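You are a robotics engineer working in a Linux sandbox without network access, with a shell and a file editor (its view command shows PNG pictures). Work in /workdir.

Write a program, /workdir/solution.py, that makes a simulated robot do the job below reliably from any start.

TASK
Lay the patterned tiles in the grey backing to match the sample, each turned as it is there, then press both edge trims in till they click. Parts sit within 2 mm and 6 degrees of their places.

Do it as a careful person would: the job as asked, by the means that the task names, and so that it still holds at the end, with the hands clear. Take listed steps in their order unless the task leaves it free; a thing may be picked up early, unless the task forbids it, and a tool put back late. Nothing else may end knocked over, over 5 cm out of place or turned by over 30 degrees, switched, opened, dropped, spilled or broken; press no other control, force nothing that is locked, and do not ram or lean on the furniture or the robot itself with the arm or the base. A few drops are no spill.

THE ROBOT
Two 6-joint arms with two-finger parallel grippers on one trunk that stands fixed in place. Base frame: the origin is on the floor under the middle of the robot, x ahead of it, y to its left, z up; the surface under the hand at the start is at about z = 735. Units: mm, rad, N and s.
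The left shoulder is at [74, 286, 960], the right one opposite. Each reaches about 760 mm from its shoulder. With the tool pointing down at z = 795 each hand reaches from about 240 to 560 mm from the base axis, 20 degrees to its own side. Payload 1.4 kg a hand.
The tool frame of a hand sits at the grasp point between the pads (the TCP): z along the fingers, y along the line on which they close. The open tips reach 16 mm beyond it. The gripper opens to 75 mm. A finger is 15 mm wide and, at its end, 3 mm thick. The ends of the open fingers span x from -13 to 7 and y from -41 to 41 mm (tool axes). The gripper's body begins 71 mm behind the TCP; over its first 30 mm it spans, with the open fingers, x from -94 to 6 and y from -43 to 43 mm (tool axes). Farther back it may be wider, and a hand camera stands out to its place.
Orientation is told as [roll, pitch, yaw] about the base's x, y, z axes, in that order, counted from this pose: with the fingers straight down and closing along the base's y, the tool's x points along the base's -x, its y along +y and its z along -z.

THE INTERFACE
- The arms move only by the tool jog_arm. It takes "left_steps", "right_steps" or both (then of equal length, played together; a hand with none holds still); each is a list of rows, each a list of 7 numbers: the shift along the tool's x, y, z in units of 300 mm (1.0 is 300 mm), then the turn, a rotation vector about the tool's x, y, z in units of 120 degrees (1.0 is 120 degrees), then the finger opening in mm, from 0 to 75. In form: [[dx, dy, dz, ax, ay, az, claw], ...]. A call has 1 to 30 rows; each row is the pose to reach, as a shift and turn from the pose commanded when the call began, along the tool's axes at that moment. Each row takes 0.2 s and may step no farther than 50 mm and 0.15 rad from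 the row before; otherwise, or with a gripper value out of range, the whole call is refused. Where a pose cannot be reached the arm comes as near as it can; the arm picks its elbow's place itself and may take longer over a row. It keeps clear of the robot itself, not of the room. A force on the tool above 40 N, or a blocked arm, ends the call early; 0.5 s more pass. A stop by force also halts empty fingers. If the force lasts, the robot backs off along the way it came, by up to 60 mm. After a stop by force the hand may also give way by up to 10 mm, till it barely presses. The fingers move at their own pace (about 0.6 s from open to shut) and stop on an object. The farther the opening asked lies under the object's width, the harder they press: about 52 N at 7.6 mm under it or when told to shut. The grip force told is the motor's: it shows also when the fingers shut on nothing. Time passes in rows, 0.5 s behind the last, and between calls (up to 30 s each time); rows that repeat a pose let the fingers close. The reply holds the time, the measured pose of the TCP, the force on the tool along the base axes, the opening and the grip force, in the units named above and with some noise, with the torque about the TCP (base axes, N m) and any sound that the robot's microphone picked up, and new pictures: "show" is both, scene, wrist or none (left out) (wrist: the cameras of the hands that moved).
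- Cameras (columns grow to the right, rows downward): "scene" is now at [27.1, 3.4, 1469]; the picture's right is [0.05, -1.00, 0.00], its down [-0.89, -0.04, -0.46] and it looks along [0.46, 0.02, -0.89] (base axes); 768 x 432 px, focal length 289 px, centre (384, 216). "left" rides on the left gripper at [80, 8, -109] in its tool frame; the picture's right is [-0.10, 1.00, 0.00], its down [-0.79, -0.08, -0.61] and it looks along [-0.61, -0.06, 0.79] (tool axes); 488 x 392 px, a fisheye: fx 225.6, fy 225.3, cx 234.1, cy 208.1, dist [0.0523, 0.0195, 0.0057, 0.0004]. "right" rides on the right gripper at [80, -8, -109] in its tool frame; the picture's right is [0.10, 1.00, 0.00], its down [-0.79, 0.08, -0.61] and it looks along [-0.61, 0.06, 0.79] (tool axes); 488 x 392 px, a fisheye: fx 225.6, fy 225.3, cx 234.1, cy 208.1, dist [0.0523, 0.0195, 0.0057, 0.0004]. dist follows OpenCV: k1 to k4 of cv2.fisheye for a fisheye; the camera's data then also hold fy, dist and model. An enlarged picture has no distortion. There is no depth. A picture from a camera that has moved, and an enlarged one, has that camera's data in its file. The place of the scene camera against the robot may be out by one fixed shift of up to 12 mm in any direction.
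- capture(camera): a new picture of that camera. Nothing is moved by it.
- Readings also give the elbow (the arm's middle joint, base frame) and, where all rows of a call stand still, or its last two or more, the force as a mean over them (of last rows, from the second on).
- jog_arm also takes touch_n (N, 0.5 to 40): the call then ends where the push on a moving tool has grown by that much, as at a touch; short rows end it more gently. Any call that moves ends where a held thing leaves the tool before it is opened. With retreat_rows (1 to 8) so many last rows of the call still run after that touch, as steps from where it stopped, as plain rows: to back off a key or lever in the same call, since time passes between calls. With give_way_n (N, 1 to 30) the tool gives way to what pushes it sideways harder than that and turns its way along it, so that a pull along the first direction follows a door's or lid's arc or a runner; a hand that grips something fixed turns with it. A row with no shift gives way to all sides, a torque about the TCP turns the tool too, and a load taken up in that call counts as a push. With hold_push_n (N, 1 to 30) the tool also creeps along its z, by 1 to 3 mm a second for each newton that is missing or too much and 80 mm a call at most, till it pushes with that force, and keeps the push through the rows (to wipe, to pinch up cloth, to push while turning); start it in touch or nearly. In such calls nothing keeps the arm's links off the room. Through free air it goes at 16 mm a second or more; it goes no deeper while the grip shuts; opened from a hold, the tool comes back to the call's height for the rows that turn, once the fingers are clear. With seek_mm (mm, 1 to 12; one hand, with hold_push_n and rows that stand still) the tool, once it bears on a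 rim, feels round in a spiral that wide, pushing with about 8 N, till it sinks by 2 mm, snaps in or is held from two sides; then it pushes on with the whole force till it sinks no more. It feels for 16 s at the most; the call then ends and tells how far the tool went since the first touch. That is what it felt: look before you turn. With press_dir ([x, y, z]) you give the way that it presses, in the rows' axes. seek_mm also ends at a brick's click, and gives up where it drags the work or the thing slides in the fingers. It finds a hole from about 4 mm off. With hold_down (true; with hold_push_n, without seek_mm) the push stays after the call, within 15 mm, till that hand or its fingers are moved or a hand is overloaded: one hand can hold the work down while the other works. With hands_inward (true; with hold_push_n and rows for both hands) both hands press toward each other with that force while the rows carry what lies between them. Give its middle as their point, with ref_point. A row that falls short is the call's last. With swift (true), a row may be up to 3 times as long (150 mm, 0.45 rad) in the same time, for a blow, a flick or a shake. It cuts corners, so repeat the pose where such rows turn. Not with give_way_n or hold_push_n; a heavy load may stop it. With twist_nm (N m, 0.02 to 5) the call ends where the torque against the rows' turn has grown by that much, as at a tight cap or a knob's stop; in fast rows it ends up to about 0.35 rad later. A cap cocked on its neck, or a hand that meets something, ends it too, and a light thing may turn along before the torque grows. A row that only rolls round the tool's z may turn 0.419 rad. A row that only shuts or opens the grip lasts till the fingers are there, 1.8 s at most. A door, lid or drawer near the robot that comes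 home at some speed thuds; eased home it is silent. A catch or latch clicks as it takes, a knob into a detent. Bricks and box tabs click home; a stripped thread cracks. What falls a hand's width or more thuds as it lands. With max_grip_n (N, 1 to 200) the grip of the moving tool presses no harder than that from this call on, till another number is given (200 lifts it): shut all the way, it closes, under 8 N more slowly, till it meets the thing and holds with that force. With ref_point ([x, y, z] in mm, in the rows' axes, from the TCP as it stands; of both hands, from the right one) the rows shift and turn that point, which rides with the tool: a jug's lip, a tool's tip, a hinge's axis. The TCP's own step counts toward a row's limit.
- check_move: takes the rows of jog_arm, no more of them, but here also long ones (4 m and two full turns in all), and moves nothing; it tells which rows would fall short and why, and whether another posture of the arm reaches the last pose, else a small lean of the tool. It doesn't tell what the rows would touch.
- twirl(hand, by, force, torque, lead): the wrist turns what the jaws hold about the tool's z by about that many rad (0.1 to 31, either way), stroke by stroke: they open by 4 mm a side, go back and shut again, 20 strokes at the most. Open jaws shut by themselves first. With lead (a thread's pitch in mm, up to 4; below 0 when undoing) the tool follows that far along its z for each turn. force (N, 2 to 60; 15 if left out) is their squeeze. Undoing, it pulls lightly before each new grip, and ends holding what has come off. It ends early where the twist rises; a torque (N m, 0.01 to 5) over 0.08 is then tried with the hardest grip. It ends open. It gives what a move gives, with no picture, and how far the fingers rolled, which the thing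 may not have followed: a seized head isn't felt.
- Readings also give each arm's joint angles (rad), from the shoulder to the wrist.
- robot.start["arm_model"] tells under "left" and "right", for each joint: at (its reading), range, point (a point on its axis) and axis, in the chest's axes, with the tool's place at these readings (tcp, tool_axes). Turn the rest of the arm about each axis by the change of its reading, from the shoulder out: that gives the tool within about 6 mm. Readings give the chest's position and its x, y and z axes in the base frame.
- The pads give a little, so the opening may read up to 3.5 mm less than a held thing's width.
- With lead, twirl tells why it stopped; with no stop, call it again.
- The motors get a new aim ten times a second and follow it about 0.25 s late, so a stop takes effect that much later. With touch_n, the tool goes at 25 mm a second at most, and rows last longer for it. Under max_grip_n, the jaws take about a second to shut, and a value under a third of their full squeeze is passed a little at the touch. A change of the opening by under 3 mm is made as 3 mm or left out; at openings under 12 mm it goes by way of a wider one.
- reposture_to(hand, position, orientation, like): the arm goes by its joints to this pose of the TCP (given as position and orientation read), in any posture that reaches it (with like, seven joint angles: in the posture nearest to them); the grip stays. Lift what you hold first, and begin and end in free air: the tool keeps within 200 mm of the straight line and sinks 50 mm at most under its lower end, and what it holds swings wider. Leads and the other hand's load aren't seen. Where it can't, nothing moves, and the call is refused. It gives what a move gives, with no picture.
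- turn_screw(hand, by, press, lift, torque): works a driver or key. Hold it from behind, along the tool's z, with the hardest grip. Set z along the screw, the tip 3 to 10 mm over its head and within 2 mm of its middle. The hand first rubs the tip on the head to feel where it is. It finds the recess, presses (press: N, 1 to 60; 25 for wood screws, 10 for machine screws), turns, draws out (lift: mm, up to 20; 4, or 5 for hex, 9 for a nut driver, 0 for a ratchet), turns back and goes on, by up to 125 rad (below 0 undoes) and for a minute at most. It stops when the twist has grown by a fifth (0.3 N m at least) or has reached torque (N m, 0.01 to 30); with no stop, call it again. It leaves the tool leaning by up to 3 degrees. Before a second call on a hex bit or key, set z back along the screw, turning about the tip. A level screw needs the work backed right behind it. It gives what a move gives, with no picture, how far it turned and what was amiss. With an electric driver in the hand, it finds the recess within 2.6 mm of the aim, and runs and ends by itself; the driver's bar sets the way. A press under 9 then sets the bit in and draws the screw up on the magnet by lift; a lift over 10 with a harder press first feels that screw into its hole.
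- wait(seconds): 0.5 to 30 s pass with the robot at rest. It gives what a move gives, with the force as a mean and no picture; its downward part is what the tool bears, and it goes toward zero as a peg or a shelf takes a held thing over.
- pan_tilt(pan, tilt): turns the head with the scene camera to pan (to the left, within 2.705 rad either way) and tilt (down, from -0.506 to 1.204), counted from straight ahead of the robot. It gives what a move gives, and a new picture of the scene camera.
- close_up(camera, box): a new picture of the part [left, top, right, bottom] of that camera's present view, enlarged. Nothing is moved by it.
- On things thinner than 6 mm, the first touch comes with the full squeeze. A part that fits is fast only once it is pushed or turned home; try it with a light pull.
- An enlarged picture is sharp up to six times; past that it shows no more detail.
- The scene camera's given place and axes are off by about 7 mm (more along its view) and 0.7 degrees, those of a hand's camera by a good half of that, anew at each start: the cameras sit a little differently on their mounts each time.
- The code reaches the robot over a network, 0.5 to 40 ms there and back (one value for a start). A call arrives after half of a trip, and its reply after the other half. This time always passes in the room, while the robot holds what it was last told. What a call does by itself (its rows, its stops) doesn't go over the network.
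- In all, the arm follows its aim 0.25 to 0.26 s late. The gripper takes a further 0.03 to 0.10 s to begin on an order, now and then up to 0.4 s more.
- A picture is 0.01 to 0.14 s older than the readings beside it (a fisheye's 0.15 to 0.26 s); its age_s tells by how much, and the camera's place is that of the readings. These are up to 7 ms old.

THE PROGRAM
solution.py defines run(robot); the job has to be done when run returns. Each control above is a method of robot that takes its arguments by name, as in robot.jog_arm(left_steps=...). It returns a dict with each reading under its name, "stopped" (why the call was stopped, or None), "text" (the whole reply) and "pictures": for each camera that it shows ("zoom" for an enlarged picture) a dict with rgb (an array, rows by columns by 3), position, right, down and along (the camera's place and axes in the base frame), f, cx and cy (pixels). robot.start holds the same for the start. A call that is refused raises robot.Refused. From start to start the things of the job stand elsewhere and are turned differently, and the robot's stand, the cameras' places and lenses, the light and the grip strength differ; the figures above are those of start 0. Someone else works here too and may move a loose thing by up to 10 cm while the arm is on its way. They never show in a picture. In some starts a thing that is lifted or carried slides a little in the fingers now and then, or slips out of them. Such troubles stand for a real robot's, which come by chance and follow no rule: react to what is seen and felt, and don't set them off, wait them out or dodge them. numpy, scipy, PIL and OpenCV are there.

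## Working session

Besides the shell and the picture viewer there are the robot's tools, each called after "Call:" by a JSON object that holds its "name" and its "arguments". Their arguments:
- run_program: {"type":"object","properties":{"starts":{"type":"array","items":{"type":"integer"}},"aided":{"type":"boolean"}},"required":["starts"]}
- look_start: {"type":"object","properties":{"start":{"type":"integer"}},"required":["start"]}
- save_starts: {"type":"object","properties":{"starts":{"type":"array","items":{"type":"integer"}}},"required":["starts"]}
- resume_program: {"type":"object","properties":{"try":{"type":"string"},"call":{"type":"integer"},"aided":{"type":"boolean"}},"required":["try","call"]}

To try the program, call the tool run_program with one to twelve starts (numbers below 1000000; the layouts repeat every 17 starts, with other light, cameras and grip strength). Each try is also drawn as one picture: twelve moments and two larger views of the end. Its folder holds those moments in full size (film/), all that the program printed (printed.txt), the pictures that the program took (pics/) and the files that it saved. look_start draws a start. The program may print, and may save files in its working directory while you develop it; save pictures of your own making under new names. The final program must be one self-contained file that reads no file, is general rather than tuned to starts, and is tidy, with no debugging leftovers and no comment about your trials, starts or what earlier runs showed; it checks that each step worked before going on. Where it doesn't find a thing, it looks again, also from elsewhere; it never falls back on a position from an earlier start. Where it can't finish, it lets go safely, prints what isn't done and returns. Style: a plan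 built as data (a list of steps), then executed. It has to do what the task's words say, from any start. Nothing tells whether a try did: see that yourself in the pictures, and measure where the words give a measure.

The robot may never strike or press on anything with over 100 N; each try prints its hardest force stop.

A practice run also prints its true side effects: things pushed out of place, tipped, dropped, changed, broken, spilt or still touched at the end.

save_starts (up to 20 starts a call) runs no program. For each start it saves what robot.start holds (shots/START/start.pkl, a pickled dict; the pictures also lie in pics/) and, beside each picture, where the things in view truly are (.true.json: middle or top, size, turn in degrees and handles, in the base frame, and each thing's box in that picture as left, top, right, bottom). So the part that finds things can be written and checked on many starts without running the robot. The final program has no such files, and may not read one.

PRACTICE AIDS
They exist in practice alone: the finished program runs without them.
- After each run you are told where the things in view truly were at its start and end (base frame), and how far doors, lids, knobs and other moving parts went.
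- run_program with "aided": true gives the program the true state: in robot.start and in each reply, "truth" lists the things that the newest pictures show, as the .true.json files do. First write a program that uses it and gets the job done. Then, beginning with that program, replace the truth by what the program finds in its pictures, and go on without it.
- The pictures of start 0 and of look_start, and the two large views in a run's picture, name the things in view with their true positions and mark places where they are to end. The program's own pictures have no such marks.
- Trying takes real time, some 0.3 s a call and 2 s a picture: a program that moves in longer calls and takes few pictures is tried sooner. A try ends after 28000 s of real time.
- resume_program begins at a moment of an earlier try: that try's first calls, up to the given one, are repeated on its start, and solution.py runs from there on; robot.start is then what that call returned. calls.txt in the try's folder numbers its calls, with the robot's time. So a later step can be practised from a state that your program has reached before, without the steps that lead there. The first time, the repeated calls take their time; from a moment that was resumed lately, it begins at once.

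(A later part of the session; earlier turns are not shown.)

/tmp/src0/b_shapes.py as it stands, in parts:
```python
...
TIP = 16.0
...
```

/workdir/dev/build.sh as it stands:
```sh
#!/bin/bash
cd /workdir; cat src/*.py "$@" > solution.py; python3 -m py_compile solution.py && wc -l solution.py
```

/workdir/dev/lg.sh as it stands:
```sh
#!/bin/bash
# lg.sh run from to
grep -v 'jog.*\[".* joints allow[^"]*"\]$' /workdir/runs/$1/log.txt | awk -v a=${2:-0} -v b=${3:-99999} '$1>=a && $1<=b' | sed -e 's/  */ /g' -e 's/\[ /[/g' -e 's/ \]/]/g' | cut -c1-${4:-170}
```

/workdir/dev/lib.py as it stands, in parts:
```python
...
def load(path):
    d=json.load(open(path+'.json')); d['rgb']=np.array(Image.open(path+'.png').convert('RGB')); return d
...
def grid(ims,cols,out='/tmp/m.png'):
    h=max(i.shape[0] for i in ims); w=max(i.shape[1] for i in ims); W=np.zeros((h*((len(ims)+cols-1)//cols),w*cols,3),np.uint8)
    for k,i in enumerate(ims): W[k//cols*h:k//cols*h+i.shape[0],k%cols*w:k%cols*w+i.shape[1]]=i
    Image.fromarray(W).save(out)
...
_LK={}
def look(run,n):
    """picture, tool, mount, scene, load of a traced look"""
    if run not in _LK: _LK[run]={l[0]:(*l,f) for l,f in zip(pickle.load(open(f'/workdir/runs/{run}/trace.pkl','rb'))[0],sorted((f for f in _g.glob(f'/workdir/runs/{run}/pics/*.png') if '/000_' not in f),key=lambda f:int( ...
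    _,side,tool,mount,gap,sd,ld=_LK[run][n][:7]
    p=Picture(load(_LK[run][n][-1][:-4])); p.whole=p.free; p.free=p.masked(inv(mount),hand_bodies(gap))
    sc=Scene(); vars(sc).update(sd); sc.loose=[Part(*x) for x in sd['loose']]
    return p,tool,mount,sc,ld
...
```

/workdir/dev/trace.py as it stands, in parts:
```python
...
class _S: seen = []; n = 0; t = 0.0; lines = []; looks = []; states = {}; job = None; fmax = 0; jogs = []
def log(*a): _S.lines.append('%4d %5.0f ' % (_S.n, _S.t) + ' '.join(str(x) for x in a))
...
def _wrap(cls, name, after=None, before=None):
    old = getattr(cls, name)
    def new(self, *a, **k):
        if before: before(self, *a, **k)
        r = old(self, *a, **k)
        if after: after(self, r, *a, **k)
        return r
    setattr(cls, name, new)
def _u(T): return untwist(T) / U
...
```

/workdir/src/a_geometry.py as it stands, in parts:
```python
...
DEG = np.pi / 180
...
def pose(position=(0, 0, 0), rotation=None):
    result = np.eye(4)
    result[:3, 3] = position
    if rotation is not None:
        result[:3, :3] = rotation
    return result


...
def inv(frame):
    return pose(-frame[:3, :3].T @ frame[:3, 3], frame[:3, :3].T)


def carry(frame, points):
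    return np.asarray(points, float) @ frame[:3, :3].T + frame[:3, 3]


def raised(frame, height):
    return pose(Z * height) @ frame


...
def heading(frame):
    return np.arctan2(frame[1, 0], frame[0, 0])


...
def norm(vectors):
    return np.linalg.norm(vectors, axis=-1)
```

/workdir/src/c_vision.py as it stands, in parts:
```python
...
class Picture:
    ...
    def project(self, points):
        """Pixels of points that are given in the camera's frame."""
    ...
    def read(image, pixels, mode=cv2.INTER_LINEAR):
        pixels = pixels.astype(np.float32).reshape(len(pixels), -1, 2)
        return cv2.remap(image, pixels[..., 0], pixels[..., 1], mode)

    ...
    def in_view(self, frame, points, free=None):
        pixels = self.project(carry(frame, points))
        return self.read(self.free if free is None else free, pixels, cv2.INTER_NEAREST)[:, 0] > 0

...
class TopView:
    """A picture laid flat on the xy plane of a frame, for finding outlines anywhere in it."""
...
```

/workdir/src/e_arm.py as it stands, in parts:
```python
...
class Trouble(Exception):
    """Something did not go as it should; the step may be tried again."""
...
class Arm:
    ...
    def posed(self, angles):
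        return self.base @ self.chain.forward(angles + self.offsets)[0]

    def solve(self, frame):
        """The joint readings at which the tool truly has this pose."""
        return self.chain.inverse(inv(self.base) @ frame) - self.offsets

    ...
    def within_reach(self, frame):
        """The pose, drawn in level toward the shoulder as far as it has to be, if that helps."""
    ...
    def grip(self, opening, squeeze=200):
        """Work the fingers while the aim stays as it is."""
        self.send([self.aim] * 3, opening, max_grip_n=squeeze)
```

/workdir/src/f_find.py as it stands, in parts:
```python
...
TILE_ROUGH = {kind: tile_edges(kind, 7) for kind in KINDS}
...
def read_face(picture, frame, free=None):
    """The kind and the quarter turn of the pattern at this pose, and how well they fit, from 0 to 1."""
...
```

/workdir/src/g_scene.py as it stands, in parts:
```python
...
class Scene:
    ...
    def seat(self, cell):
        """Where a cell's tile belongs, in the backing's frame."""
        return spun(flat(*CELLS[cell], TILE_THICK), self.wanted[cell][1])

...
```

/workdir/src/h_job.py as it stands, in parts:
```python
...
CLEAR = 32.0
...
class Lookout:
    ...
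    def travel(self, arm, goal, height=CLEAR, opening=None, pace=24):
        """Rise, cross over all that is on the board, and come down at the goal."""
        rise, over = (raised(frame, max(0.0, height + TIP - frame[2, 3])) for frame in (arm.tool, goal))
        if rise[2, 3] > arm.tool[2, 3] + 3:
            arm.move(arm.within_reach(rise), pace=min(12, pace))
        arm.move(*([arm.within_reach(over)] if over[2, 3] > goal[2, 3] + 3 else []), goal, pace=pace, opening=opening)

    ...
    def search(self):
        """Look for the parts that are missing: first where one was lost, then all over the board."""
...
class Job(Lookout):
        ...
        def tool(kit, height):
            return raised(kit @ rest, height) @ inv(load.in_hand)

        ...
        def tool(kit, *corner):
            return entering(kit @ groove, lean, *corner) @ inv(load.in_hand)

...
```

```bash
cd /workdir; cat > dev/fault2.py <<'EOF'

_rng = None; _dropped = set()
def _seed(j):
    global _rng
    if _rng is None: _rng = np.random.default_rng(int(abs(j.arms['left'].robot.start['left_position'][0]) * 1000 + abs(j.arms['right'].robot.start['right_position'][1]) * 10))
    return _rng
def _tile(j, cell):
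    l = j.load; r = _seed(j)
    if cell not in _dropped and r.random() < 0.7:
        _dropped.add(cell)
        end = raised(j.scene.kit @ j.scene.seat(cell), 22) @ inv(l.in_hand); rise = raised(l.arm.tool, max(0.0, CLEAR + TIP - l.arm.tool[2, 3])); over = raised(end, max(0.0, CLEAR + TIP - end[2, 3]))
        share = r.uniform(0, 1); a, b = l.arm.solve(rise), l.arm.solve(over)
        goal = pose(rise[:3, 3] + share * (over[:3, 3] - rise[:3, 3]), l.arm.posed(a + share * (b - a))[:3, :3])
        j.travel(l.arm, l.arm.within_reach(goal)); log('FAULT tile', l.part.kind, _u(l.arm.tool @ l.in_hand)); l.arm.grip(58)
        raise Trouble('forced drop')
_wrap(Job, 'put_tile', None, _tile)
def _drop(j, slot):
    l = j.load
    if ('t', slot) not in _dropped:
        _dropped.add(('t', slot)); log('FAULT trim', _u(l.arm.tool @ l.in_hand)); l.arm.grip(16)
        raise Trouble('forced drop')
_wrap(Job, 'level_trim', None, _drop)
def print(*a):
    log('!!', *a)
    if 'forced' not in str(a[0]): builtins.print('%d' % _S.n, str(a[0])[:110] if 'Traceback' not in str(a[0]) else a[0])
EOF
dev/build.sh dev/trace.py dev/fault2.py; python -c "import solution"
```

```text
1994 solution.py
```

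Call:
{"name": "run_program", "arguments": {"starts": [66,67,68,69,70,71,73,75], "aided": true}}

```text
start 66: the program ran to its end; ended at 818 s after 617 calls; force stops 0; side effects: none; picture: runs/020_start66/film.png
truly, at the start (base frame, mm): yellow patterned tile middle [335.0, -100.0, 759.0], turned 87.0 degrees; blue patterned tile middle [245.0, 350.0, 759.0], turned -93.0 degrees; green patterned tile middle [290.0, 440.0, 759.0], turned 177.0 degrees; blue patterned tile middle [290.0, -190.0, 759.0], turned -177.0 degrees; yellow patterned tile middle [335.0, 350.0, 759.0], turned -90.0 degrees; blue patterned tile middle [245.0, -100.0, 759.0], turned 3.0 degrees; yellow patterned tile middle [380.0, -190.0, 759.0], turned -93.0 degrees; green patterned tile middle [425.0, -100.0, 759.0], turned -180.0 degrees; yellow patterned tile middle [425.0, 350.0, 759.0], turned 93.0 degrees; blue patterned tile middle [380.0, 440.0, 759.0], turned 90.0 degrees; aluminium edge trim middle [445.0, 125.0, 757.0], turned -90.0 degrees; aluminium edge trim middle [490.0, 125.0, 757.0], turned -90.0 degrees; grey tile backing middle [315.0, 125.0, 758.0], turned -90.0 degrees; tiling kit board middle [415.0, 125.0, 745.0], turned -90.0 degrees; finished border sample middle [610.0, 125.0, 830.0], turned -90.0 degrees; orange work t-shirt middle [310.0, -504.0, 776.0], its own corners (two of the hem, then the upper outer ends) [[174.0, -460.0, 737.0], [310.0, -486.0, 736.0], [224.0, -581.0, 738.0], [240.0, -425.0, 736.0]], the middle of its top edge [449.0, -513.0, 744.0], 13% lying open
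truly, at the end (base frame, mm): yellow patterned tile middle [288.0, 71.0, 769.0], turned 90.0 degrees; blue patterned tile middle [342.0, 71.0, 769.0], turned 0.0 degrees; green patterned tile middle [342.0, 125.0, 769.0], turned -90.0 degrees; blue patterned tile middle [288.0, 17.0, 769.0], turned 180.0 degrees; yellow patterned tile middle [288.0, 179.0, 769.0], turned 180.0 degrees; blue patterned tile middle [288.0, 233.0, 769.0], turned 90.0 degrees; yellow patterned tile middle [342.0, 17.0, 769.0], turned -90.0 degrees; green patterned tile middle [288.0, 125.0, 769.0], turned 90.0 degrees; yellow patterned tile middle [342.0, 233.0, 769.0], turned 0.0 degrees; blue patterned tile middle [342.0, 179.0, 769.0], turned -90.0 degrees; aluminium edge trim middle [251.0, 125.0, 769.0], turned -90.0 degrees; aluminium edge trim middle [379.0, 125.0, 769.0], turned -90.0 degrees; orange work t-shirt middle [310.0, -504.0, 776.0], its own corners (two of the hem, then the upper outer ends) [[174.0, -460.0, 737.0], [310.0, -486.0, 736.0], [224.0, -581.0, 738.0], [240.0, -425.0, 736.0]], the middle of its top edge [449.0, -513.0, 744.0], 13% lying open; grey tile backing middle [315.0, 125.0, 758.0], turned -90.0 degrees; tiling kit board middle [415.0, 125.0, 745.0], turned -90.0 degrees
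313 lay the tile in row 1, column 4: the left arm stopped in row 12 (left hand): the held thing left the tool; the
617 The tiles are laid and both trims have clicked home.

start 67: the program ran to its end; ended at 745 s after 551 calls; force stops 0; side effects: none; picture: runs/020_start67/film.png
truly, at the start (base frame, mm): yellow patterned tile middle [335.0, -100.0, 759.0], turned 87.0 degrees; blue patterned tile middle [245.0, 350.0, 759.0], turned -93.0 degrees; green patterned tile middle [290.0, 440.0, 759.0], turned 177.0 degrees; blue patterned tile middle [290.0, -190.0, 759.0], turned -177.0 degrees; yellow patterned tile middle [335.0, 350.0, 759.0], turned -90.0 degrees; blue patterned tile middle [245.0, -100.0, 759.0], turned 3.0 degrees; yellow patterned tile middle [380.0, -190.0, 759.0], turned -93.0 degrees; green patterned tile middle [425.0, -100.0, 759.0], turned -180.0 degrees; yellow patterned tile middle [425.0, 350.0, 759.0], turned 93.0 degrees; blue patterned tile middle [380.0, 440.0, 759.0], turned 90.0 degrees; aluminium edge trim middle [445.0, 125.0, 757.0], turned -90.0 degrees; aluminium edge trim middle [490.0, 125.0, 757.0], turned -90.0 degrees; grey tile backing middle [315.0, 125.0, 758.0], turned -90.0 degrees; tiling kit board middle [415.0, 125.0, 745.0], turned -90.0 degrees; finished border sample middle [610.0, 125.0, 830.0], turned -90.0 degrees; orange work t-shirt middle [310.0, -504.0, 776.0], its own corners (two of the hem, then the upper outer ends) [[174.0, -460.0, 737.0], [310.0, -486.0, 736.0], [224.0, -581.0, 738.0], [240.0, -425.0, 736.0]], the middle of its top edge [449.0, -513.0, 744.0], 13% lying open
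truly, at the end (base frame, mm): yellow patterned tile middle [288.0, 71.0, 769.0], turned 90.0 degrees; blue patterned tile middle [288.0, 233.0, 769.0], turned 90.0 degrees; green patterned tile middle [288.0, 125.0, 769.0], turned 90.0 degrees; blue patterned tile middle [288.0, 17.0, 769.0], turned 180.0 degrees; yellow patterned tile middle [288.0, 179.0, 769.0], turned -179.0 degrees; blue patterned tile middle [342.0, 71.0, 769.0], turned 0.0 degrees; yellow patterned tile middle [342.0, 17.0, 769.0], turned -90.0 degrees; green patterned tile middle [342.0, 125.0, 769.0], turned -90.0 degrees; yellow patterned tile middle [342.0, 233.0, 769.0], turned 0.0 degrees; blue patterned tile middle [342.0, 179.0, 769.0], turned -90.0 degrees; aluminium edge trim middle [471.0, 126.0, 757.0], turned -90.0 degrees; aluminium edge trim middle [491.0, 125.0, 757.0], turned -90.0 degrees; orange work t-shirt middle [310.0, -504.0, 776.0], its own corners (two of the hem, then the upper outer ends) [[174.0, -460.0, 737.0], [310.0, -486.0, 736.0], [224.0, -581.0, 738.0], [240.0, -425.0, 736.0]], the middle of its top edge [449.0, -513.0, 744.0], 13% lying open; grey tile backing middle [315.0, 125.0, 758.0], turned -90.0 degrees; tiling kit board middle [415.0, 125.0, 745.0], turned -90.0 degrees
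484 press the near trim into its slot: something holds the left hand back
495 press the near trim into its slot: something holds the left hand back
505 press the near trim into its slot: something holds the left hand back
515 press the near trim into its slot: something holds the left hand back
525 press the near trim into its slot: something holds the left hand back
535 press the near trim into its slot: something holds the left hand back
546 press the near trim into its slot: something holds the left hand back
551 Not done: press the near trim into its slot; make the near trim click; press the far trim into its slot; make

start 68: the program ran to its end; ended at 1826 s after 1095 calls; force stops 0; side effects: none; picture: runs/020_start68/film.png
truly, at the start (base frame, mm): yellow patterned tile middle [435.0, -200.0, 759.0], turned 87.0 degrees; blue patterned tile middle [345.0, 250.0, 759.0], turned -93.0 degrees; green patterned tile middle [390.0, 340.0, 759.0], turned 177.0 degrees; blue patterned tile middle [390.0, -290.0, 759.0], turned -177.0 degrees; yellow patterned tile middle [435.0, 250.0, 759.0], turned -90.0 degrees; blue patterned tile middle [345.0, -200.0, 759.0], turned 3.0 degrees; yellow patterned tile middle [480.0, -290.0, 759.0], turned -93.0 degrees; green patterned tile middle [525.0, -200.0, 759.0], turned -180.0 degrees; yellow patterned tile middle [525.0, 250.0, 759.0], turned 93.0 degrees; blue patterned tile middle [480.0, 340.0, 759.0], turned 90.0 degrees; aluminium edge trim middle [270.0, 0.0, 757.0], turned -74.0 degrees; aluminium edge trim middle [591.0, -30.0, 757.0], turned -92.0 degrees; grey tile backing middle [415.0, 25.0, 758.0], turned -90.0 degrees; tiling kit board middle [515.0, 25.0, 745.0],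 turned -90.0 degrees
truly, at the end (base frame, mm): yellow patterned tile middle [442.0, -84.0, 769.0], turned -90.0 degrees; blue patterned tile middle [388.0, 133.0, 769.0], turned 90.0 degrees; green patterned tile middle [442.0, 25.0, 769.0], turned -90.0 degrees; blue patterned tile middle [442.0, -29.0, 769.0], turned 0.0 degrees; yellow patterned tile middle [442.0, 132.0, 769.0], turned 0.0 degrees; blue patterned tile middle [388.0, -84.0, 769.0], turned 180.0 degrees; yellow patterned tile middle [388.0, -30.0, 769.0], turned 90.0 degrees; green patterned tile middle [387.0, 25.0, 769.0], turned 90.0 degrees; yellow patterned tile middle [388.0, 79.0, 769.0], turned 180.0 degrees; blue patterned tile middle [442.0, 79.0, 769.0], turned -90.0 degrees; aluminium edge trim middle [351.0, 25.0, 769.0], turned -90.0 degrees; aluminium edge trim middle [573.0, -32.0, 757.0], turned -90.0 degrees; orange work t-shirt middle [410.0, -604.0, 776.0], its own corners (two of the hem, then the upper outer ends) [[274.0, -560.0, 737.0], [410.0, -586.0, 736.0], [324.0, -681.0, 738.0], [340.0, -525.0, 736.0]], the middle of its top edge [549.0, -613.0, 744.0], 13% lying open
737 press the far trim into its slot: no trim is to be found
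796 press the far trim into its slot: no trim is to be found
855 press the far trim into its slot: no trim is to be found
914 press the far trim into its slot: no trim is to be found
973 press the far trim into its slot: no trim is to be found
1032 press the far trim into its slot: no trim is to be found
1091 press the far trim into its slot: no trim is to be found
1095 Not done: press the far trim into its slot; make the far trim click; check the finished panel

start 69: the program ran to its end; ended at 1288 s after 850 calls; force stops 0; side effects: none; picture: runs/020_start69/film.png
truly, at the start (base frame, mm): yellow patterned tile middle [385.0, -150.0, 759.0], turned 87.0 degrees; blue patterned tile middle [295.0, 300.0, 759.0], turned -93.0 degrees; green patterned tile middle [340.0, 390.0, 759.0], turned 177.0 degrees; blue patterned tile middle [340.0, -240.0, 759.0], turned -177.0 degrees; yellow patterned tile middle [385.0, 300.0, 759.0], turned -90.0 degrees; blue patterned tile middle [295.0, -150.0, 759.0], turned 3.0 degrees; yellow patterned tile middle [430.0, -240.0, 759.0], turned -93.0 degrees; green patterned tile middle [475.0, -150.0, 759.0], turned 180.0 degrees; yellow patterned tile middle [475.0, 300.0, 759.0], turned 93.0 degrees; blue patterned tile middle [430.0, 390.0, 759.0], turned 90.0 degrees; aluminium edge trim middle [223.0, -37.0, 757.0], turned -94.0 degrees; aluminium edge trim middle [554.0, -101.0, 757.0], turned 79.0 degrees; grey tile backing middle [365.0, 75.0, 758.0], turned -90.0 degrees; tiling kit board middle [465.0, 75.0, 745.0], turned -90.0 degrees; finished border sample middle [660.0, 75.0, 830.0], turned -90.0 degrees
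truly, at the end (base frame, mm): yellow patterned tile middle [338.0, 21.0, 769.0], turned 90.0 degrees; blue patterned tile middle [392.0, 21.0, 769.0], turned 0.0 degrees; green patterned tile middle [392.0, 75.0, 769.0], turned -90.0 degrees; blue patterned tile middle [338.0, -33.0, 769.0], turned -180.0 degrees; yellow patterned tile middle [392.0, 183.0, 769.0], turned 0.0 degrees; blue patterned tile middle [392.0, 129.0, 769.0], turned -90.0 degrees; yellow patterned tile middle [392.0, -33.0, 769.0], turned -90.0 degrees; green patterned tile middle [338.0, 75.0, 769.0], turned 90.0 degrees; yellow patterned tile middle [338.0, 129.0, 769.0], turned -180.0 degrees; blue patterned tile middle [338.0, 183.0, 769.0], turned 90.0 degrees; aluminium edge trim middle [233.0, -37.0, 752.0], turned -94.0 degrees; aluminium edge trim middle [301.0, 75.0, 769.0], turned 90.0 degrees; orange work t-shirt middle [360.0, -554.0, 776.0], its own corners (two of the hem, then the upper outer ends) [[224.0, -510.0, 737.0], [360.0, -536.0, 736.0], [274.0, -631.0, 738.0], [290.0, -475.0, 736.0]], the middle of its top edge [499.0, -563.0, 744.0], 13% lying open
525 press the near trim into its slot: the robot is in the way of its right arm
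531 press the near trim into its slot: the robot is in the way of its right arm
537 press the near trim into its slot: the robot is in the way of its right arm
543 press the near trim into its slot: the robot is in the way of its right arm
549 press the near trim into its slot: the robot is in the way of its right arm
575 press the near trim into its slot: the robot is in the way of its right arm
634 press the far trim into its slot: the robot is in the way of its right arm
640 press the far trim into its slot: the robot is in the way of its right arm
646 press the far trim into its slot: the robot is in the way of its right arm
652 press the far trim into its slot: the robot is in the way of its right arm
728 press the far trim into its slot: no trim is to be found
787 press the far trim into its slot: no trim is to be found
846 press the far trim into its slot: no trim is to be found
850 Not done: press the far trim into its slot; make the far trim click; check the finished panel

start 70: the program ran to its end; ended at 1746 s after 994 calls; force stops 0; side effects: none; picture: runs/020_start70/film.png
truly, at the start (base frame, mm): yellow patterned tile middle [435.0, -100.0, 759.0], turned 87.0 degrees; blue patterned tile middle [345.0, 350.0, 759.0], turned -93.0 degrees; green patterned tile middle [390.0, 440.0, 759.0], turned 177.0 degrees; blue patterned tile middle [390.0, -190.0, 759.0], turned -177.0 degrees; yellow patterned tile middle [435.0, 350.0, 759.0], turned -90.0 degrees; blue patterned tile middle [345.0, -100.0, 759.0], turned 3.0 degrees; yellow patterned tile middle [480.0, -190.0, 759.0], turned -93.0 degrees; green patterned tile middle [525.0, -100.0, 759.0], turned -180.0 degrees; yellow patterned tile middle [525.0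, 350.0, 759.0], turned 93.0 degrees; blue patterned tile middle [480.0, 440.0, 759.0], turned 90.0 degrees; aluminium edge trim middle [252.0, -24.0, 757.0], turned -91.0 degrees; aluminium edge trim middle [548.0, 76.0, 757.0], turned -94.0 degrees; grey tile backing middle [415.0, 125.0, 758.0], turned -90.0 degrees; tiling kit board middle [515.0, 125.0, 745.0], turned -90.0 degrees; orange work t-shirt middle [410.0, -504.0, 776.0], its own corners (two of the hem, then the upper outer ends) [[274.0, -460.0, 737.0], [410.0, -486.0, 736.0], [324.0, -581.0, 738.0], [340.0, -425.0, 736.0]], the middle of its top edge [549.0, -513.0, 744.0], 13% lying open; finished border sample middle [710.0, 125.0, 830.0], turned -90.0 degrees
truly, at the end (base frame, mm): yellow patterned tile middle [388.0, 71.0, 769.0], turned 90.0 degrees; blue patterned tile middle [388.0, 17.0, 769.0], turned 180.0 degrees; green patterned tile middle [388.0, 125.0, 769.0], turned 90.0 degrees; blue patterned tile middle [442.0, 179.0, 769.0], turned -90.0 degrees; yellow patterned tile middle [442.0, 233.0, 769.0], turned 0.0 degrees; blue patterned tile middle [442.0, 71.0, 769.0], turned 0.0 degrees; yellow patterned tile middle [442.0, 17.0, 769.0], turned -89.0 degrees; green patterned tile middle [442.0, 124.0, 769.0], turned -90.0 degrees; yellow patterned tile middle [388.0, 179.0, 769.0], turned 180.0 degrees; blue patterned tile middle [388.0, 233.0, 769.0], turned 90.0 degrees; aluminium edge trim middle [252.0, -24.0, 757.0], turned -91.0 degrees; aluminium edge trim middle [548.0, 76.0, 757.0], turned -94.0 degrees; orange work t-shirt middle [410.0, -504.0, 776.0], its own corners (two of the hem, then the upper outer ends) [[274.0, -460.0, 737.0], [410.0, -486.0, 736.0], [324.0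, -581.0, 738.0], [340.0, -425.0, 736.0]], the middle of its top edge [549.0, -513.0, 744.0], 13% lying open; grey tile backing middle [415.0, 125.0, 758.0], turned -90.0 degrees
270 lay the tile in row 2, column 1: the right arm stopped in row 7 (right hand): the held thing left the tool; th
504 lay the tile in row 1, column 2: the right arm stopped in row 9 (right hand): the held thing left the tool; th
813 lay the tile in row 2, column 4: the blue tile does not lie as it seemed to
973 press the near trim into its slot: the right arm does not reach that far
975 press the near trim into its slot: the right arm does not reach that far
977 press the near trim into its slot: the right arm does not reach that far
979 press the near trim into its slot: the right arm does not reach that far
981 press the near trim into its slot: the right arm does not reach that far
983 press the near trim into its slot: the right arm does not reach that far
985 press the near trim into its slot: the right arm does not reach that far
994 Not done: press the near trim into its slot; make the near trim click; press the far trim into its slot; make

start 71: the program ran to its end; ended at 1812 s after 998 calls; force stops 0; side effects: none; picture: runs/020_start71/film.png
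truly, at the start (base frame, mm): yellow patterned tile middle [485.0, -100.0, 759.0], turned 87.0 degrees; blue patterned tile middle [395.0, 350.0, 759.0], turned -93.0 degrees; green patterned tile middle [440.0, 440.0, 759.0], turned 177.0 degrees; blue patterned tile middle [440.0, -190.0, 759.0], turned -177.0 degrees; yellow patterned tile middle [485.0, 350.0, 759.0], turned -90.0 degrees; blue patterned tile middle [395.0, -100.0, 759.0], turned 3.0 degrees; yellow patterned tile middle [530.0, -190.0, 759.0], turned -93.0 degrees; green patterned tile middle [575.0, -100.0, 759.0], turned -180.0 degrees; yellow patterned tile middle [575.0, 350.0, 759.0], turned 93.0 degrees; blue patterned tile middle [530.0, 440.0, 759.0], turned 90.0 degrees; aluminium edge trim middle [595.0, 125.0, 757.0], turned -90.0 degrees; aluminium edge trim middle [659.0, 100.0, 757.0], turned -89.0 degrees; grey tile backing middle [465.0, 125.0, 758.0], turned -90.0 degrees; orange work t-shirt middle [460.0, -504.0, 776.0], its own corners (two of the hem, then the upper outer ends) [[324.0, -460.0, 737.0], [460.0, -486.0, 736.0], [374.0, -581.0, 738.0], [390.0, -425.0, 736.0]], the middle of its top edge [599.0, -513.0, 744.0], 13% lying open; tiling kit board middle [565.0, 125.0, 745.0], turned -90.0 degrees
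truly, at the end (base frame, mm): yellow patterned tile middle [438.0, 71.0, 769.0], turned 90.0 degrees; blue patterned tile middle [434.0, 324.0, 759.0], turned 77.0 degrees; green patterned tile middle [492.0, 125.0, 769.0], turned -90.0 degrees; blue patterned tile middle [438.0, 17.0, 769.0], turned -180.0 degrees; yellow patterned tile middle [485.0, 350.0, 759.0], turned -91.0 degrees; blue patterned tile middle [492.0, 71.0, 769.0], turned 0.0 degrees; yellow patterned tile middle [492.0, 17.0, 769.0], turned -90.0 degrees; green patterned tile middle [438.0, 125.0, 769.0], turned 90.0 degrees; yellow patterned tile middle [438.0, 179.0, 769.0], turned -180.0 degrees; blue patterned tile middle [492.0, 179.0, 769.0], turned -90.0 degrees; aluminium edge trim middle [595.0, 125.0, 757.0], turned -90.0 degrees; aluminium edge trim middle [659.0, 100.0, 757.0], turned -89.0 degrees; orange work t-shirt middle [460.0, -504.0, 776.0], its own corners (two of the hem, then the upper outer ends) [[324.0, -460.0, 737.0], [460.0, -486.0, 736.0], [374.0, -581.0, 738.0], [390.0, -425.0, 736.0]], the middle of its top edge [599.0, -513.0, 744.0], 13% lying open; grey tile backing middle [465.0, 125.0, 758.0], turned -90.0 degrees
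390 lay the tile in row 2, column 4: the left arm stopped in row 8 (left hand): the held thing left the tool; the 
609 lay the tile in row 1, column 5: no blue tile is to be found
664 lay the tile in row 1, column 5: no blue tile is to be found
719 lay the tile in row 1, column 5: no blue tile is to be found
774 lay the tile in row 1, column 5: no blue tile is to be found
829 lay the tile in row 1, column 5: no blue tile is to be found
884 lay the tile in row 1, column 5: no blue tile is to be found
939 lay the tile in row 1, column 5: no blue tile is to be found
994 lay the tile in row 1, column 5: no blue tile is to be found
998 Not done: lay the tile in row 1, column 5; lay the tile in row 2, column 5; check the tiles; press the near tr

start 73: the program ran to its end; ended at 1870 s after 1081 calls; force stops 0; side effects: none; picture: runs/020_start73/film.png
truly, at the start (base frame, mm): yellow patterned tile middle [485.0, -200.0, 759.0], turned 87.0 degrees; blue patterned tile middle [395.0, 250.0, 759.0], turned -93.0 degrees; green patterned tile middle [440.0, 340.0, 759.0], turned 177.0 degrees; blue patterned tile middle [440.0, -290.0, 759.0], turned -177.0 degrees; yellow patterned tile middle [485.0, 250.0, 759.0], turned -90.0 degrees; blue patterned tile middle [395.0, -200.0, 759.0], turned 3.0 degrees; yellow patterned tile middle [530.0, -290.0, 759.0], turned -93.0 degrees; green patterned tile middle [575.0, -200.0, 759.0], turned -180.0 degrees; yellow patterned tile middle [575.0, 250.0, 759.0], turned 93.0 degrees; blue patterned tile middle [530.0, 340.0, 759.0], turned 90.0 degrees; aluminium edge trim middle [595.0, 25.0, 757.0], turned -90.0 degrees; aluminium edge trim middle [640.0, 25.0, 757.0], turned -90.0 degrees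; orange work t-shirt middle [460.0, -604.0, 776.0], its own corners (two of the hem, then the upper outer ends) [[324.0, -560.0, 737.0], [460.0, -586.0, 736.0], [374.0, -681.0, 738.0], [390.0, -525.0, 736.0]], the middle of its top edge [599.0, -613.0, 744.0], 13% lying open
truly, at the end (base frame, mm): yellow patterned tile middle [493.0, -83.0, 769.0], turned -90.0 degrees; blue patterned tile middle [439.0, 133.0, 769.0], turned 90.0 degrees; green patterned tile middle [438.0, 24.0, 769.0], turned 90.0 degrees; blue patterned tile middle [438.0, -83.0, 769.0], turned 180.0 degrees; yellow patterned tile middle [438.0, 79.0, 769.0], turned 180.0 degrees; blue patterned tile middle [492.0, -29.0, 769.0], turned 0.0 degrees; yellow patterned tile middle [438.0, -29.0, 769.0], turned 90.0 degrees; green patterned tile middle [492.0, 25.0, 769.0], turned -90.0 degrees; yellow patterned tile middle [492.0, 133.0, 769.0], turned 0.0 degrees; blue patterned tile middle [492.0, 79.0, 769.0], turned -90.0 degrees; aluminium edge trim middle [578.0, 27.0, 755.0], turned -90.0 degrees; aluminium edge trim middle [401.0, 25.0, 769.0], turned -90.0 degrees; orange work t-shirt middle [460.0, -604.0, 776.0], its own corners (two of the hem, then the upper outer ends) [[324.0, -560.0, 737.0], [460.0, -586.0, 736.0], [374.0, -681.0, 738.0], [390.0, -525.0, 736.0]], the middle of its top edge [599.0, -613.0, 744.0], 13% lying open
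664 press the far trim into its slot: no trim is to be found
723 press the far trim into its slot: no trim is to be found
782 press the far trim into its slot: no trim is to be found
841 press the far trim into its slot: no trim is to be found
900 press the far trim into its slot: no trim is to be found
959 press the far trim into its slot: no trim is to be found
1018 press the far trim into its slot: no trim is to be found
1077 press the far trim into its slot: no trim is to be found
1081 Not done: press the far trim into its slot; make the far trim click; check the finished panel

start 75: the program ran to its end; ended at 1108 s after 850 calls; force stops 0; side effects: none; picture: runs/020_start75/film.png
truly, at the start (base frame, mm): yellow patterned tile middle [435.0, -250.0, 759.0], turned 87.0 degrees; blue patterned tile middle [345.0, 200.0, 759.0], turned -93.0 degrees; green patterned tile middle [390.0, 290.0, 759.0], turned 177.0 degrees; blue patterned tile middle [390.0, -340.0, 759.0], turned -177.0 degrees; yellow patterned tile middle [435.0, 200.0, 759.0], turned -90.0 degrees; blue patterned tile middle [345.0, -250.0, 759.0], turned 3.0 degrees; yellow patterned tile middle [480.0, -340.0, 759.0], turned -93.0 degrees; green patterned tile middle [525.0, -250.0, 759.0], turned -180.0 degrees; yellow patterned tile middle [525.0, 200.0, 759.0], turned 93.0 degrees; blue patterned tile middle [480.0, 290.0, 759.0], turned 90.0 degrees; aluminium edge trim middle [545.0, -25.0, 757.0], turned -90.0 degrees; aluminium edge trim middle [590.0, -25.0, 757.0], turned -90.0 degrees; grey tile backing middle [415.0, -25.0, 758.0], turned -90.0 degrees; tiling kit board middle [515.0, -25.0, 745.0], turned -90.0 degrees
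truly, at the end (base frame, mm): yellow patterned tile middle [389.0, -78.0, 769.0], turned 90.0 degrees; blue patterned tile middle [443.0, 30.0, 769.0], turned -90.0 degrees; green patterned tile middle [389.0, -25.0, 769.0], turned 90.0 degrees; blue patterned tile middle [389.0, -133.0, 769.0], turned -180.0 degrees; yellow patterned tile middle [389.0, 30.0, 769.0], turned 180.0 degrees; blue patterned tile middle [443.0, -78.0, 769.0], turned 0.0 degrees; yellow patterned tile middle [442.0, -133.0, 769.0], turned -90.0 degrees; green patterned tile middle [443.0, -24.0, 769.0], turned -89.0 degrees; yellow patterned tile middle [443.0, 84.0, 769.0], turned 0.0 degrees; blue patterned tile middle [389.0, 84.0, 769.0], turned 90.0 degrees; aluminium edge trim middle [540.0, -24.0, 763.0], turned -90.0 degrees; aluminium edge trim middle [590.0, -25.0, 757.0], turned -90.0 degrees; orange work t-shirt middle [410.0, -654.0, 776.0], its own corners (two of the hem, then the upper outer ends) [[274.0, -610.0, 737.0], [410.0, -636.0, 736.0], [324.0, -731.0, 738.0], [340.0, -575.0, 736.0]], the middle of its top edge [549.0, -663.0, 744.0], 13% lying open
616 press the near trim into its slot: the trim is only part way in its slot
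651 press the near trim into its slot: the trim is only part way in its slot
688 press the near trim into its slot: the trim is only part way in its slot
724 press the near trim into its slot: the trim is only part way in its slot
768 press the near trim into its slot: the trim is only part way in its slot
805 press the near trim into its slot: the trim is only part way in its slot
841 press the near trim into its slot: the trim is only part way in its slot
850 Not done: press the near trim into its slot; make the near trim click; press the far trim into its slot; make
```

```bash
cd /workdir; for s in 69 70; do n=$(grep -m1 'STEP press the near' runs/020_start$s/log.txt | awk '{print $1}'); dev/lg.sh 020_start$s $n $((n+${N:-16})) 200 | grep -v 'kit \|miss' | head -14; echo; done; dev/lg.sh 020_start69 549 660 120 | grep 'take\|TRUTH\|FAULT' | head -24
```

```text
 521 673 STEP press the near trim into its slot
 521 673 take trim [-141. -111. 3.] right head 176 lean [2. -0.1] off 44
 524 684 trim 0.84 [-1.2 -0.1 -0.1 0. 0. -0.1]
 525 686 jog right F [-1.1 -1.7 1.] gap 27.5 ["right hand out of reach, approached as far as the arm can: row 4 (row 4: the arm would meet the robot's body; short by 3.0 mm and 0.0 rad)"]
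 525 686 !! press the near trim into its slot: the robot is in the way of its right arm
 525 686 recover
 528 690 take trim [-140. -111. 3.] right head 176 lean [2. -0.1] off 64
 530 691 trim 0.82 [0.8 1.1 0. 0. 0. 0.2]
 531 693 jog right F [-0.7 -1. 0.8] gap 27.1 ["right hand out of reach, approached as far as the arm can: row 4 (row 4: the arm would meet the robot's body; short by 7.0 mm and 0.0 rad)"]
 531 693 !! press the near trim into its slot: the robot is in the way of its right arm
 531 693 recover
 534 697 take trim [-141. -112. 3.] right head 176 lean [1.3 -10.1] off 38
 536 698 trim 0.83 [1.2 0. 0. 0. 0. -0.6]
 537 700 jog right F [0.6 -0.8 1.5] gap 27.1 ["right hand out of reach, approached as far as the arm can: row 4 (row 4: the arm would meet the robot's body; short by 5.0 mm and 0.0 rad)"]

 944 1670 STEP press the near trim into its slot
 944 1670 take trim [-163. -143. 3.] left head -0 lean [0. 0.] off 44
 946 1674 trim 0.57 [0.4 -5.4 -0. 0. -0. -0.8]
 948 1677 trim 0.55 [-0. -0.2 0. 0. 0. -0.1]
 952 1681 close
 954 1685 held gap 10.1 F [-0.5 -0.7 -0.3]
 955 1685 held trim 0.83 [-0. 43.7 -8.7 0.1 -0.]
 955 1685 FAULT trim [-162.7 -147.8 37.4 0.6 -0.3 -1.]
 956 1686 !! press the near trim into its slot: forced drop
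 956 1686 recover

 552 718 take trim [186. -184. 3.] right head 169 lean [-1.9 -9.8] off 38
 563 734 FAULT trim [181.4 -176.7 39.9 -0.5 0.5 169.3]
 564 736 TRUTH aluminium edge trim [545. -103. 757.] 79.0 0
 572 748 take trim [-140. -111. 3.] right head 176 lean [1.3 -10.] off 38
 578 758 take trim [179. -178. 3.] right head 169 lean [-1.9 -9.8] off 38
 622 812 TRUTH aluminium edge trim [301. 75. 770.] 90.0 0
 631 823 take trim [-142. -112. 3.] right head 176 lean [1.2 -10.1] off 38
 637 831 take trim [-141. -112. 3.] right head 176 lean [3.2 -10.2] off 58
 643 838 take trim [-141. -112. 3.] right head 176 lean [3.2 -10.2] off 58
 649 845 take trim [-141. -112. 3.] right head 176 lean [2.4 -19.8] off 39
 655 852 take trim [-142. -112. 3.] left head -4 lean [10.5 9.2] off 58
```

```bash
cd /workdir; for s in 66 67 68 69 73 75; do echo == $s; grep -h 'FAULT trim\|TRUTH alu' runs/020_start$s/log.txt | sed -e 's/  */ /g' -e 's/aluminium edge //' | head -7 | cut -c1-90; done; echo; grep 'FAULT\|TRUTH blue' runs/020_start71/log.txt | tail -3 | sed -e 's/  */ /g'; grep -h 'TRUTH.*tile' runs/020*/log.txt | awk '{t=$NF; b=(t<3)?0:(t<15)?10:(t<35)?25:(t<70)?50:(t<120)?90:180; c[b]++} END{for(k in c) print k, c[k]}' | sort -n | tr '\n' ';'; grep -c 'FAULT tile' runs/020*/log.txt | tr '\n' ' '; grep -c NUDGED runs/020*/log.txt | cut -d: -f2 | tr '\n' ' '
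```

```text
== 66
 490 662 FAULT trim [128.3 1.5 36.3 0.2 0. -0.3]
 542 717 TRUTH trim [251. 125. 769.] -90.0 0
 558 738 FAULT trim [172.6 1.6 31.9 0.5 0.4 -0.3]
 604 796 TRUTH trim [379. 125. 770.] -90.0 0
== 67
 470 634 FAULT trim [127.7 2.2 35.2 0.3 0.4 -0.1]
 471 635 TRUTH trim [471. 126. 757.] -90.0 180
== 68
 613 819 FAULT trim [-145.8 -24.2 38.6 -0.3 0.1 16.1]
 659 878 TRUTH trim [351. 24. 770.] -90.0 0
 676 902 FAULT trim [170.8 -57.5 30.9 -17.8 1.1 177.5]
 677 903 TRUTH trim [573. -32. 757.] -90.0 117
== 69
 563 734 FAULT trim [ 181.4 -176.7 39.9 -0.5 0.5 169.3]
 564 736 TRUTH trim [ 545. -103. 757.] 79.0 0
 622 812 TRUTH trim [301. 75. 770.] 90.0 0
 668 875 FAULT trim [-141.2 -111.9 36.3 0.8 10.7 -4.5]
 669 877 TRUTH trim [233. -37. 752.] -94.0 90
== 73
 481 640 FAULT trim [123.7 1.5 28. 0.3 -12.9 0.1]
 482 642 TRUTH trim [578. 27. 755.] -90.0 104
 555 786 TRUTH trim [637. 25. 758.] -90.0 21
 595 827 TRUTH trim [401. 25. 771.] -90.0 1
== 75
 533 727 FAULT trim [124. -4. 30.6 -1.8 0.6 179.8]
 534 729 TRUTH trim [539. -28. 763.] -90.0 0
 846 1097 TRUTH trim [539. -24. 764.] -89.0 1

 413 523 FAULT tile blue [-30.4 150.2 36.3 0.4 0.2 -0.4]
 414 524 TRUTH blue patterned tile [434. 324. 759.] 77.0 162
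 501 691 TRUTH blue patterned tile [492. 179. 769.] -90.0 0
0 90;10 13;25 12;180 1;runs/020_start66/log.txt:5 runs/020_start67/log.txt:5 runs/020_start68/log.txt:10 runs/020_start69/log.txt:9 runs/020_start70/log.txt:5 runs/020_start71/log.txt:5 runs/020_start73/log.txt:4 runs/020_start75/log.txt:8 2 0 2 0 3 0 0 0 
```

```bash
cd /workdir; dev/lg.sh 020_start70 956 978 200 | grep -v 'kit \|miss' | head -20; python - <<'EOF'
exec(open('dev/lib.py').read())
for run,ns in (('020_start70',range(960,977)),('020_start69',(525,531,537,543,549))):
    jogs=pickle.load(open(f'runs/{run}/trace.pkl','rb'))[2]
    print([ (j[0],j[1][0],j[2],np.round(j[3]).astype(int).tolist()) for j in jogs if j[0] in ns])
EOF
dev/lg.sh 020_start70 0 944 100 | grep 'STEP\|!!\|FAULT' | awk '{print $1, $3, $7, $8, $10}' | tr '\n' ';' | cut -c1-900
```

```text
 956 1686 !! press the near trim into its slot: forced drop
 956 1686 recover
 962 1693 fallen [-162.7 -147.6 37.7 -0.9] None
 962 1693 take trim [-164. -149. 3.] right head 179 lean [-0. -0.] off 44
 965 1705 trim 0.85 [-3. -2.6 -0. 0. -0. 0.5]
 967 1709 trim 0.69 [2. 2.4 0. 0. 0. -0.3]
 969 1712 close
 971 1716 held gap 10.1 F [-0.3 0.2 -1.]
 972 1716 held trim 0.61 [-0. 42.5 -9. -0.2 0.]
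 973 1717 !! press the near trim into its slot: the right arm does not reach that far
 973 1717 recover
 975 1719 !! press the near trim into its slot: the right arm does not reach that far
 975 1719 recover
 977 1721 !! press the near trim into its slot: the right arm does not reach that far
 977 1721 recover
[(960, 'l', 4, [254, 18, 845]), (961, 'l', 6, [252, -23, 905]), (963, 'l', 27, [228, 418, 1003]), (964, 'r', 22, [236, -86, 824]), (966, 'r', 9, [240, -57, 794]), (968, 'r', 6, [239, -55, 776]), (969, 'r', 2, [240, -56, 775]), (970, 'r', 3, [240, -56, 774]), (971, 'r', 9, [240, -58, 806]), (973, 'r', 4, [240, -58, 818]), (974, 'r', 2, [240, -57, 818]), (975, 'r', 5, [241, -56, 833]), (976, 'r', 2, [241, -56, 833])]
[(525, 'r', 9, [221, -95, 806]), (531, 'r', 9, [220, -118, 807]), (537, 'r', 9, [222, -91, 809]), (543, 'r', 9, [221, -110, 801]), (549, 'r', 9, [219, -95, 809])]
0 STEP with the camera;4 STEP   ;6 STEP side  ;16 STEP with the camera;20 STEP side  ;30 STEP   ;33 STEP in row column;49 FAULT -149.3 35.6 -0.1;50 !! in row column;196 STEP in row column;270 !! in row column;433 STEP in row column;504 !! in row column;606 STEP in row column;636 STEP in row column;652 FAULT -172.8 35.6 8.7;653 !! in row column;688 STEP in row column;702 FAULT -12.1 37.5 0.1;703 !! in row column;752 STEP in row column;811 STEP in row column;813 !! in row column;841 STEP in row column;856 FAULT 247.5 36.5 -0.1;857 !! in row column;892 STEP in row column;905 FAULT 122.8 38. -0.2;906 !! in row column;941 STEP   ;944 STEP trim into slot;
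```

```bash
cd /workdir; dev/lg.sh 020_start70 33 606 110 | grep 'take\|TRUTH\|FAULT\|!!\|let go' | cut -c1-105 | head -50; dev/lg.sh 020_start70 50 196 100 | grep -c scan
```

```text
 33 86 take blue [-25. -314. 0.] right pitch 0 cell 0 False
 49 112 FAULT tile blue [-27.1 -149.3 35.6 0.2 -0.1 -89.4]
 50 113 !! lay the tile in row 1, column 1: forced drop
 113 252 take blue [-72. 221. 2.] left pitch 0 cell 0 False
 132 280 TRUTH blue patterned tile [388. 17. 769.] 180.0 0
 132 280 let go
 254 564 take yellow [64. -315. 1.] right pitch 10 cell 5 False
 270 586 !! lay the tile in row 2, column 1: the right arm stopped in row 7 (right hand): the held thing 
 333 722 take yellow [62. -316. 1.] right pitch 10 cell 5 False
 369 756 TRUTH yellow patterned tile [442. 17. 769.] -89.0 0
 369 756 let go
 491 1033 take yellow [20. -226. 0.] right pitch 10 cell 1 False
 504 1050 !! lay the tile in row 1, column 2: the right arm stopped in row 9 (right hand): the held thing
 567 1190 take yellow [18. -226. 0.] right pitch 10 cell 1 False
 578 1204 TRUTH yellow patterned tile [432. -100. 759.] 87.0 0
 581 1211 TRUTH blue patterned tile [390. -40. 763.] 180.0 31
 598 1222 TRUTH yellow patterned tile [388. 71. 769.] 90.0 0
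 598 1222 let go
 606 1231 take blue [-69. -224. -1.] left pitch 10 cell 6 False
54
```

```bash
cd /workdir; dev/lg.sh 020_start70 50 72 110 | grep -v 'kit ' | head; cat > /tmp/t4.py <<'EOF'
exec(open('dev/lib.py').read())
run='020_start70'; kind='blue'; true=np.array([-25,-168,2.])
try: look(run,-1)
except KeyError: pass
ims=[]
for n in [k for k in _LK[run] if 50<k<=75]:
    p,tool,mount,sc,ld=look(run,n)
    eye=tool@mount; plane=inv(eye)
    if p.bend is None or not p.in_view(plane,true[None])[0]: continue
    view=TopView(p,plane,(true[0]-70,true[0]+70),(true[1]-70,true[1]+70),2.0); out=[]
    for s,place in view.search(TILE_ROUGH[kind],np.arange(0,360,6)*DEG,0.1,20,least_seen=0.6,most=20):
        if norm(place[:2,3]-true[:2])<20:
            rf=read_face(p,plane@place); out.append('s%.2f yaw%.0f face %s%d %.2f'%(s,heading(place)/DEG,str(rf[0])[0],rf[1],rf[2]))
    print(n,(eye[:3,3]-true).round(),out[:1])
    u=p.project(carry(plane,true)).astype(int); c=np.pad(np.clip(p.rgb,0,255).astype(np.uint8),((50,50),(50,50),(0,0)))[u[1]:u[1]+100,u[0]:u[0]+100]; ims.append(cv2.resize(c,(240,240),interpolation=cv2.INTER_CUBIC))
grid(ims[:5],5)
EOF
python /tmp/t4.py
```

```text
 50 113 !! lay the tile in row 1, column 1: forced drop
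 50 113 recover
 56 122 scan right [-28. -146. 136.] missing {'blue': 1} loose 11
 58 127 scan right [-26. -149. 138.] missing {'blue': 1} loose 11
 60 130 scan right [-27. -150. 137.] missing {'blue': 1} loose 11
 63 141 scan left [-130. 59. 152.] missing {'blue': 1} loose 11
 65 145 scan left [-127. 289. 150.] missing {'blue': 1} loose 11
 67 150 scan left [10. 57. 153.] missing {'blue': 1} loose 11
 69 155 scan left [8. 287. 150.] missing {'blue': 1} loose 11
 71 159 scan left [89. 72. 153.] missing {'blue': 1} loose 11
56 [-18. -57. 242.] ['s0.27 yaw54 face y0 0.50']
58 [-82.  13. 243.] []
60 [-67.  65. 242.] ['s0.28 yaw0 face y1 0.16']
63 [-118.  302.  256.] []
67 [ 23. 301. 257.] []
75 [-178.  236.  255.] []
```

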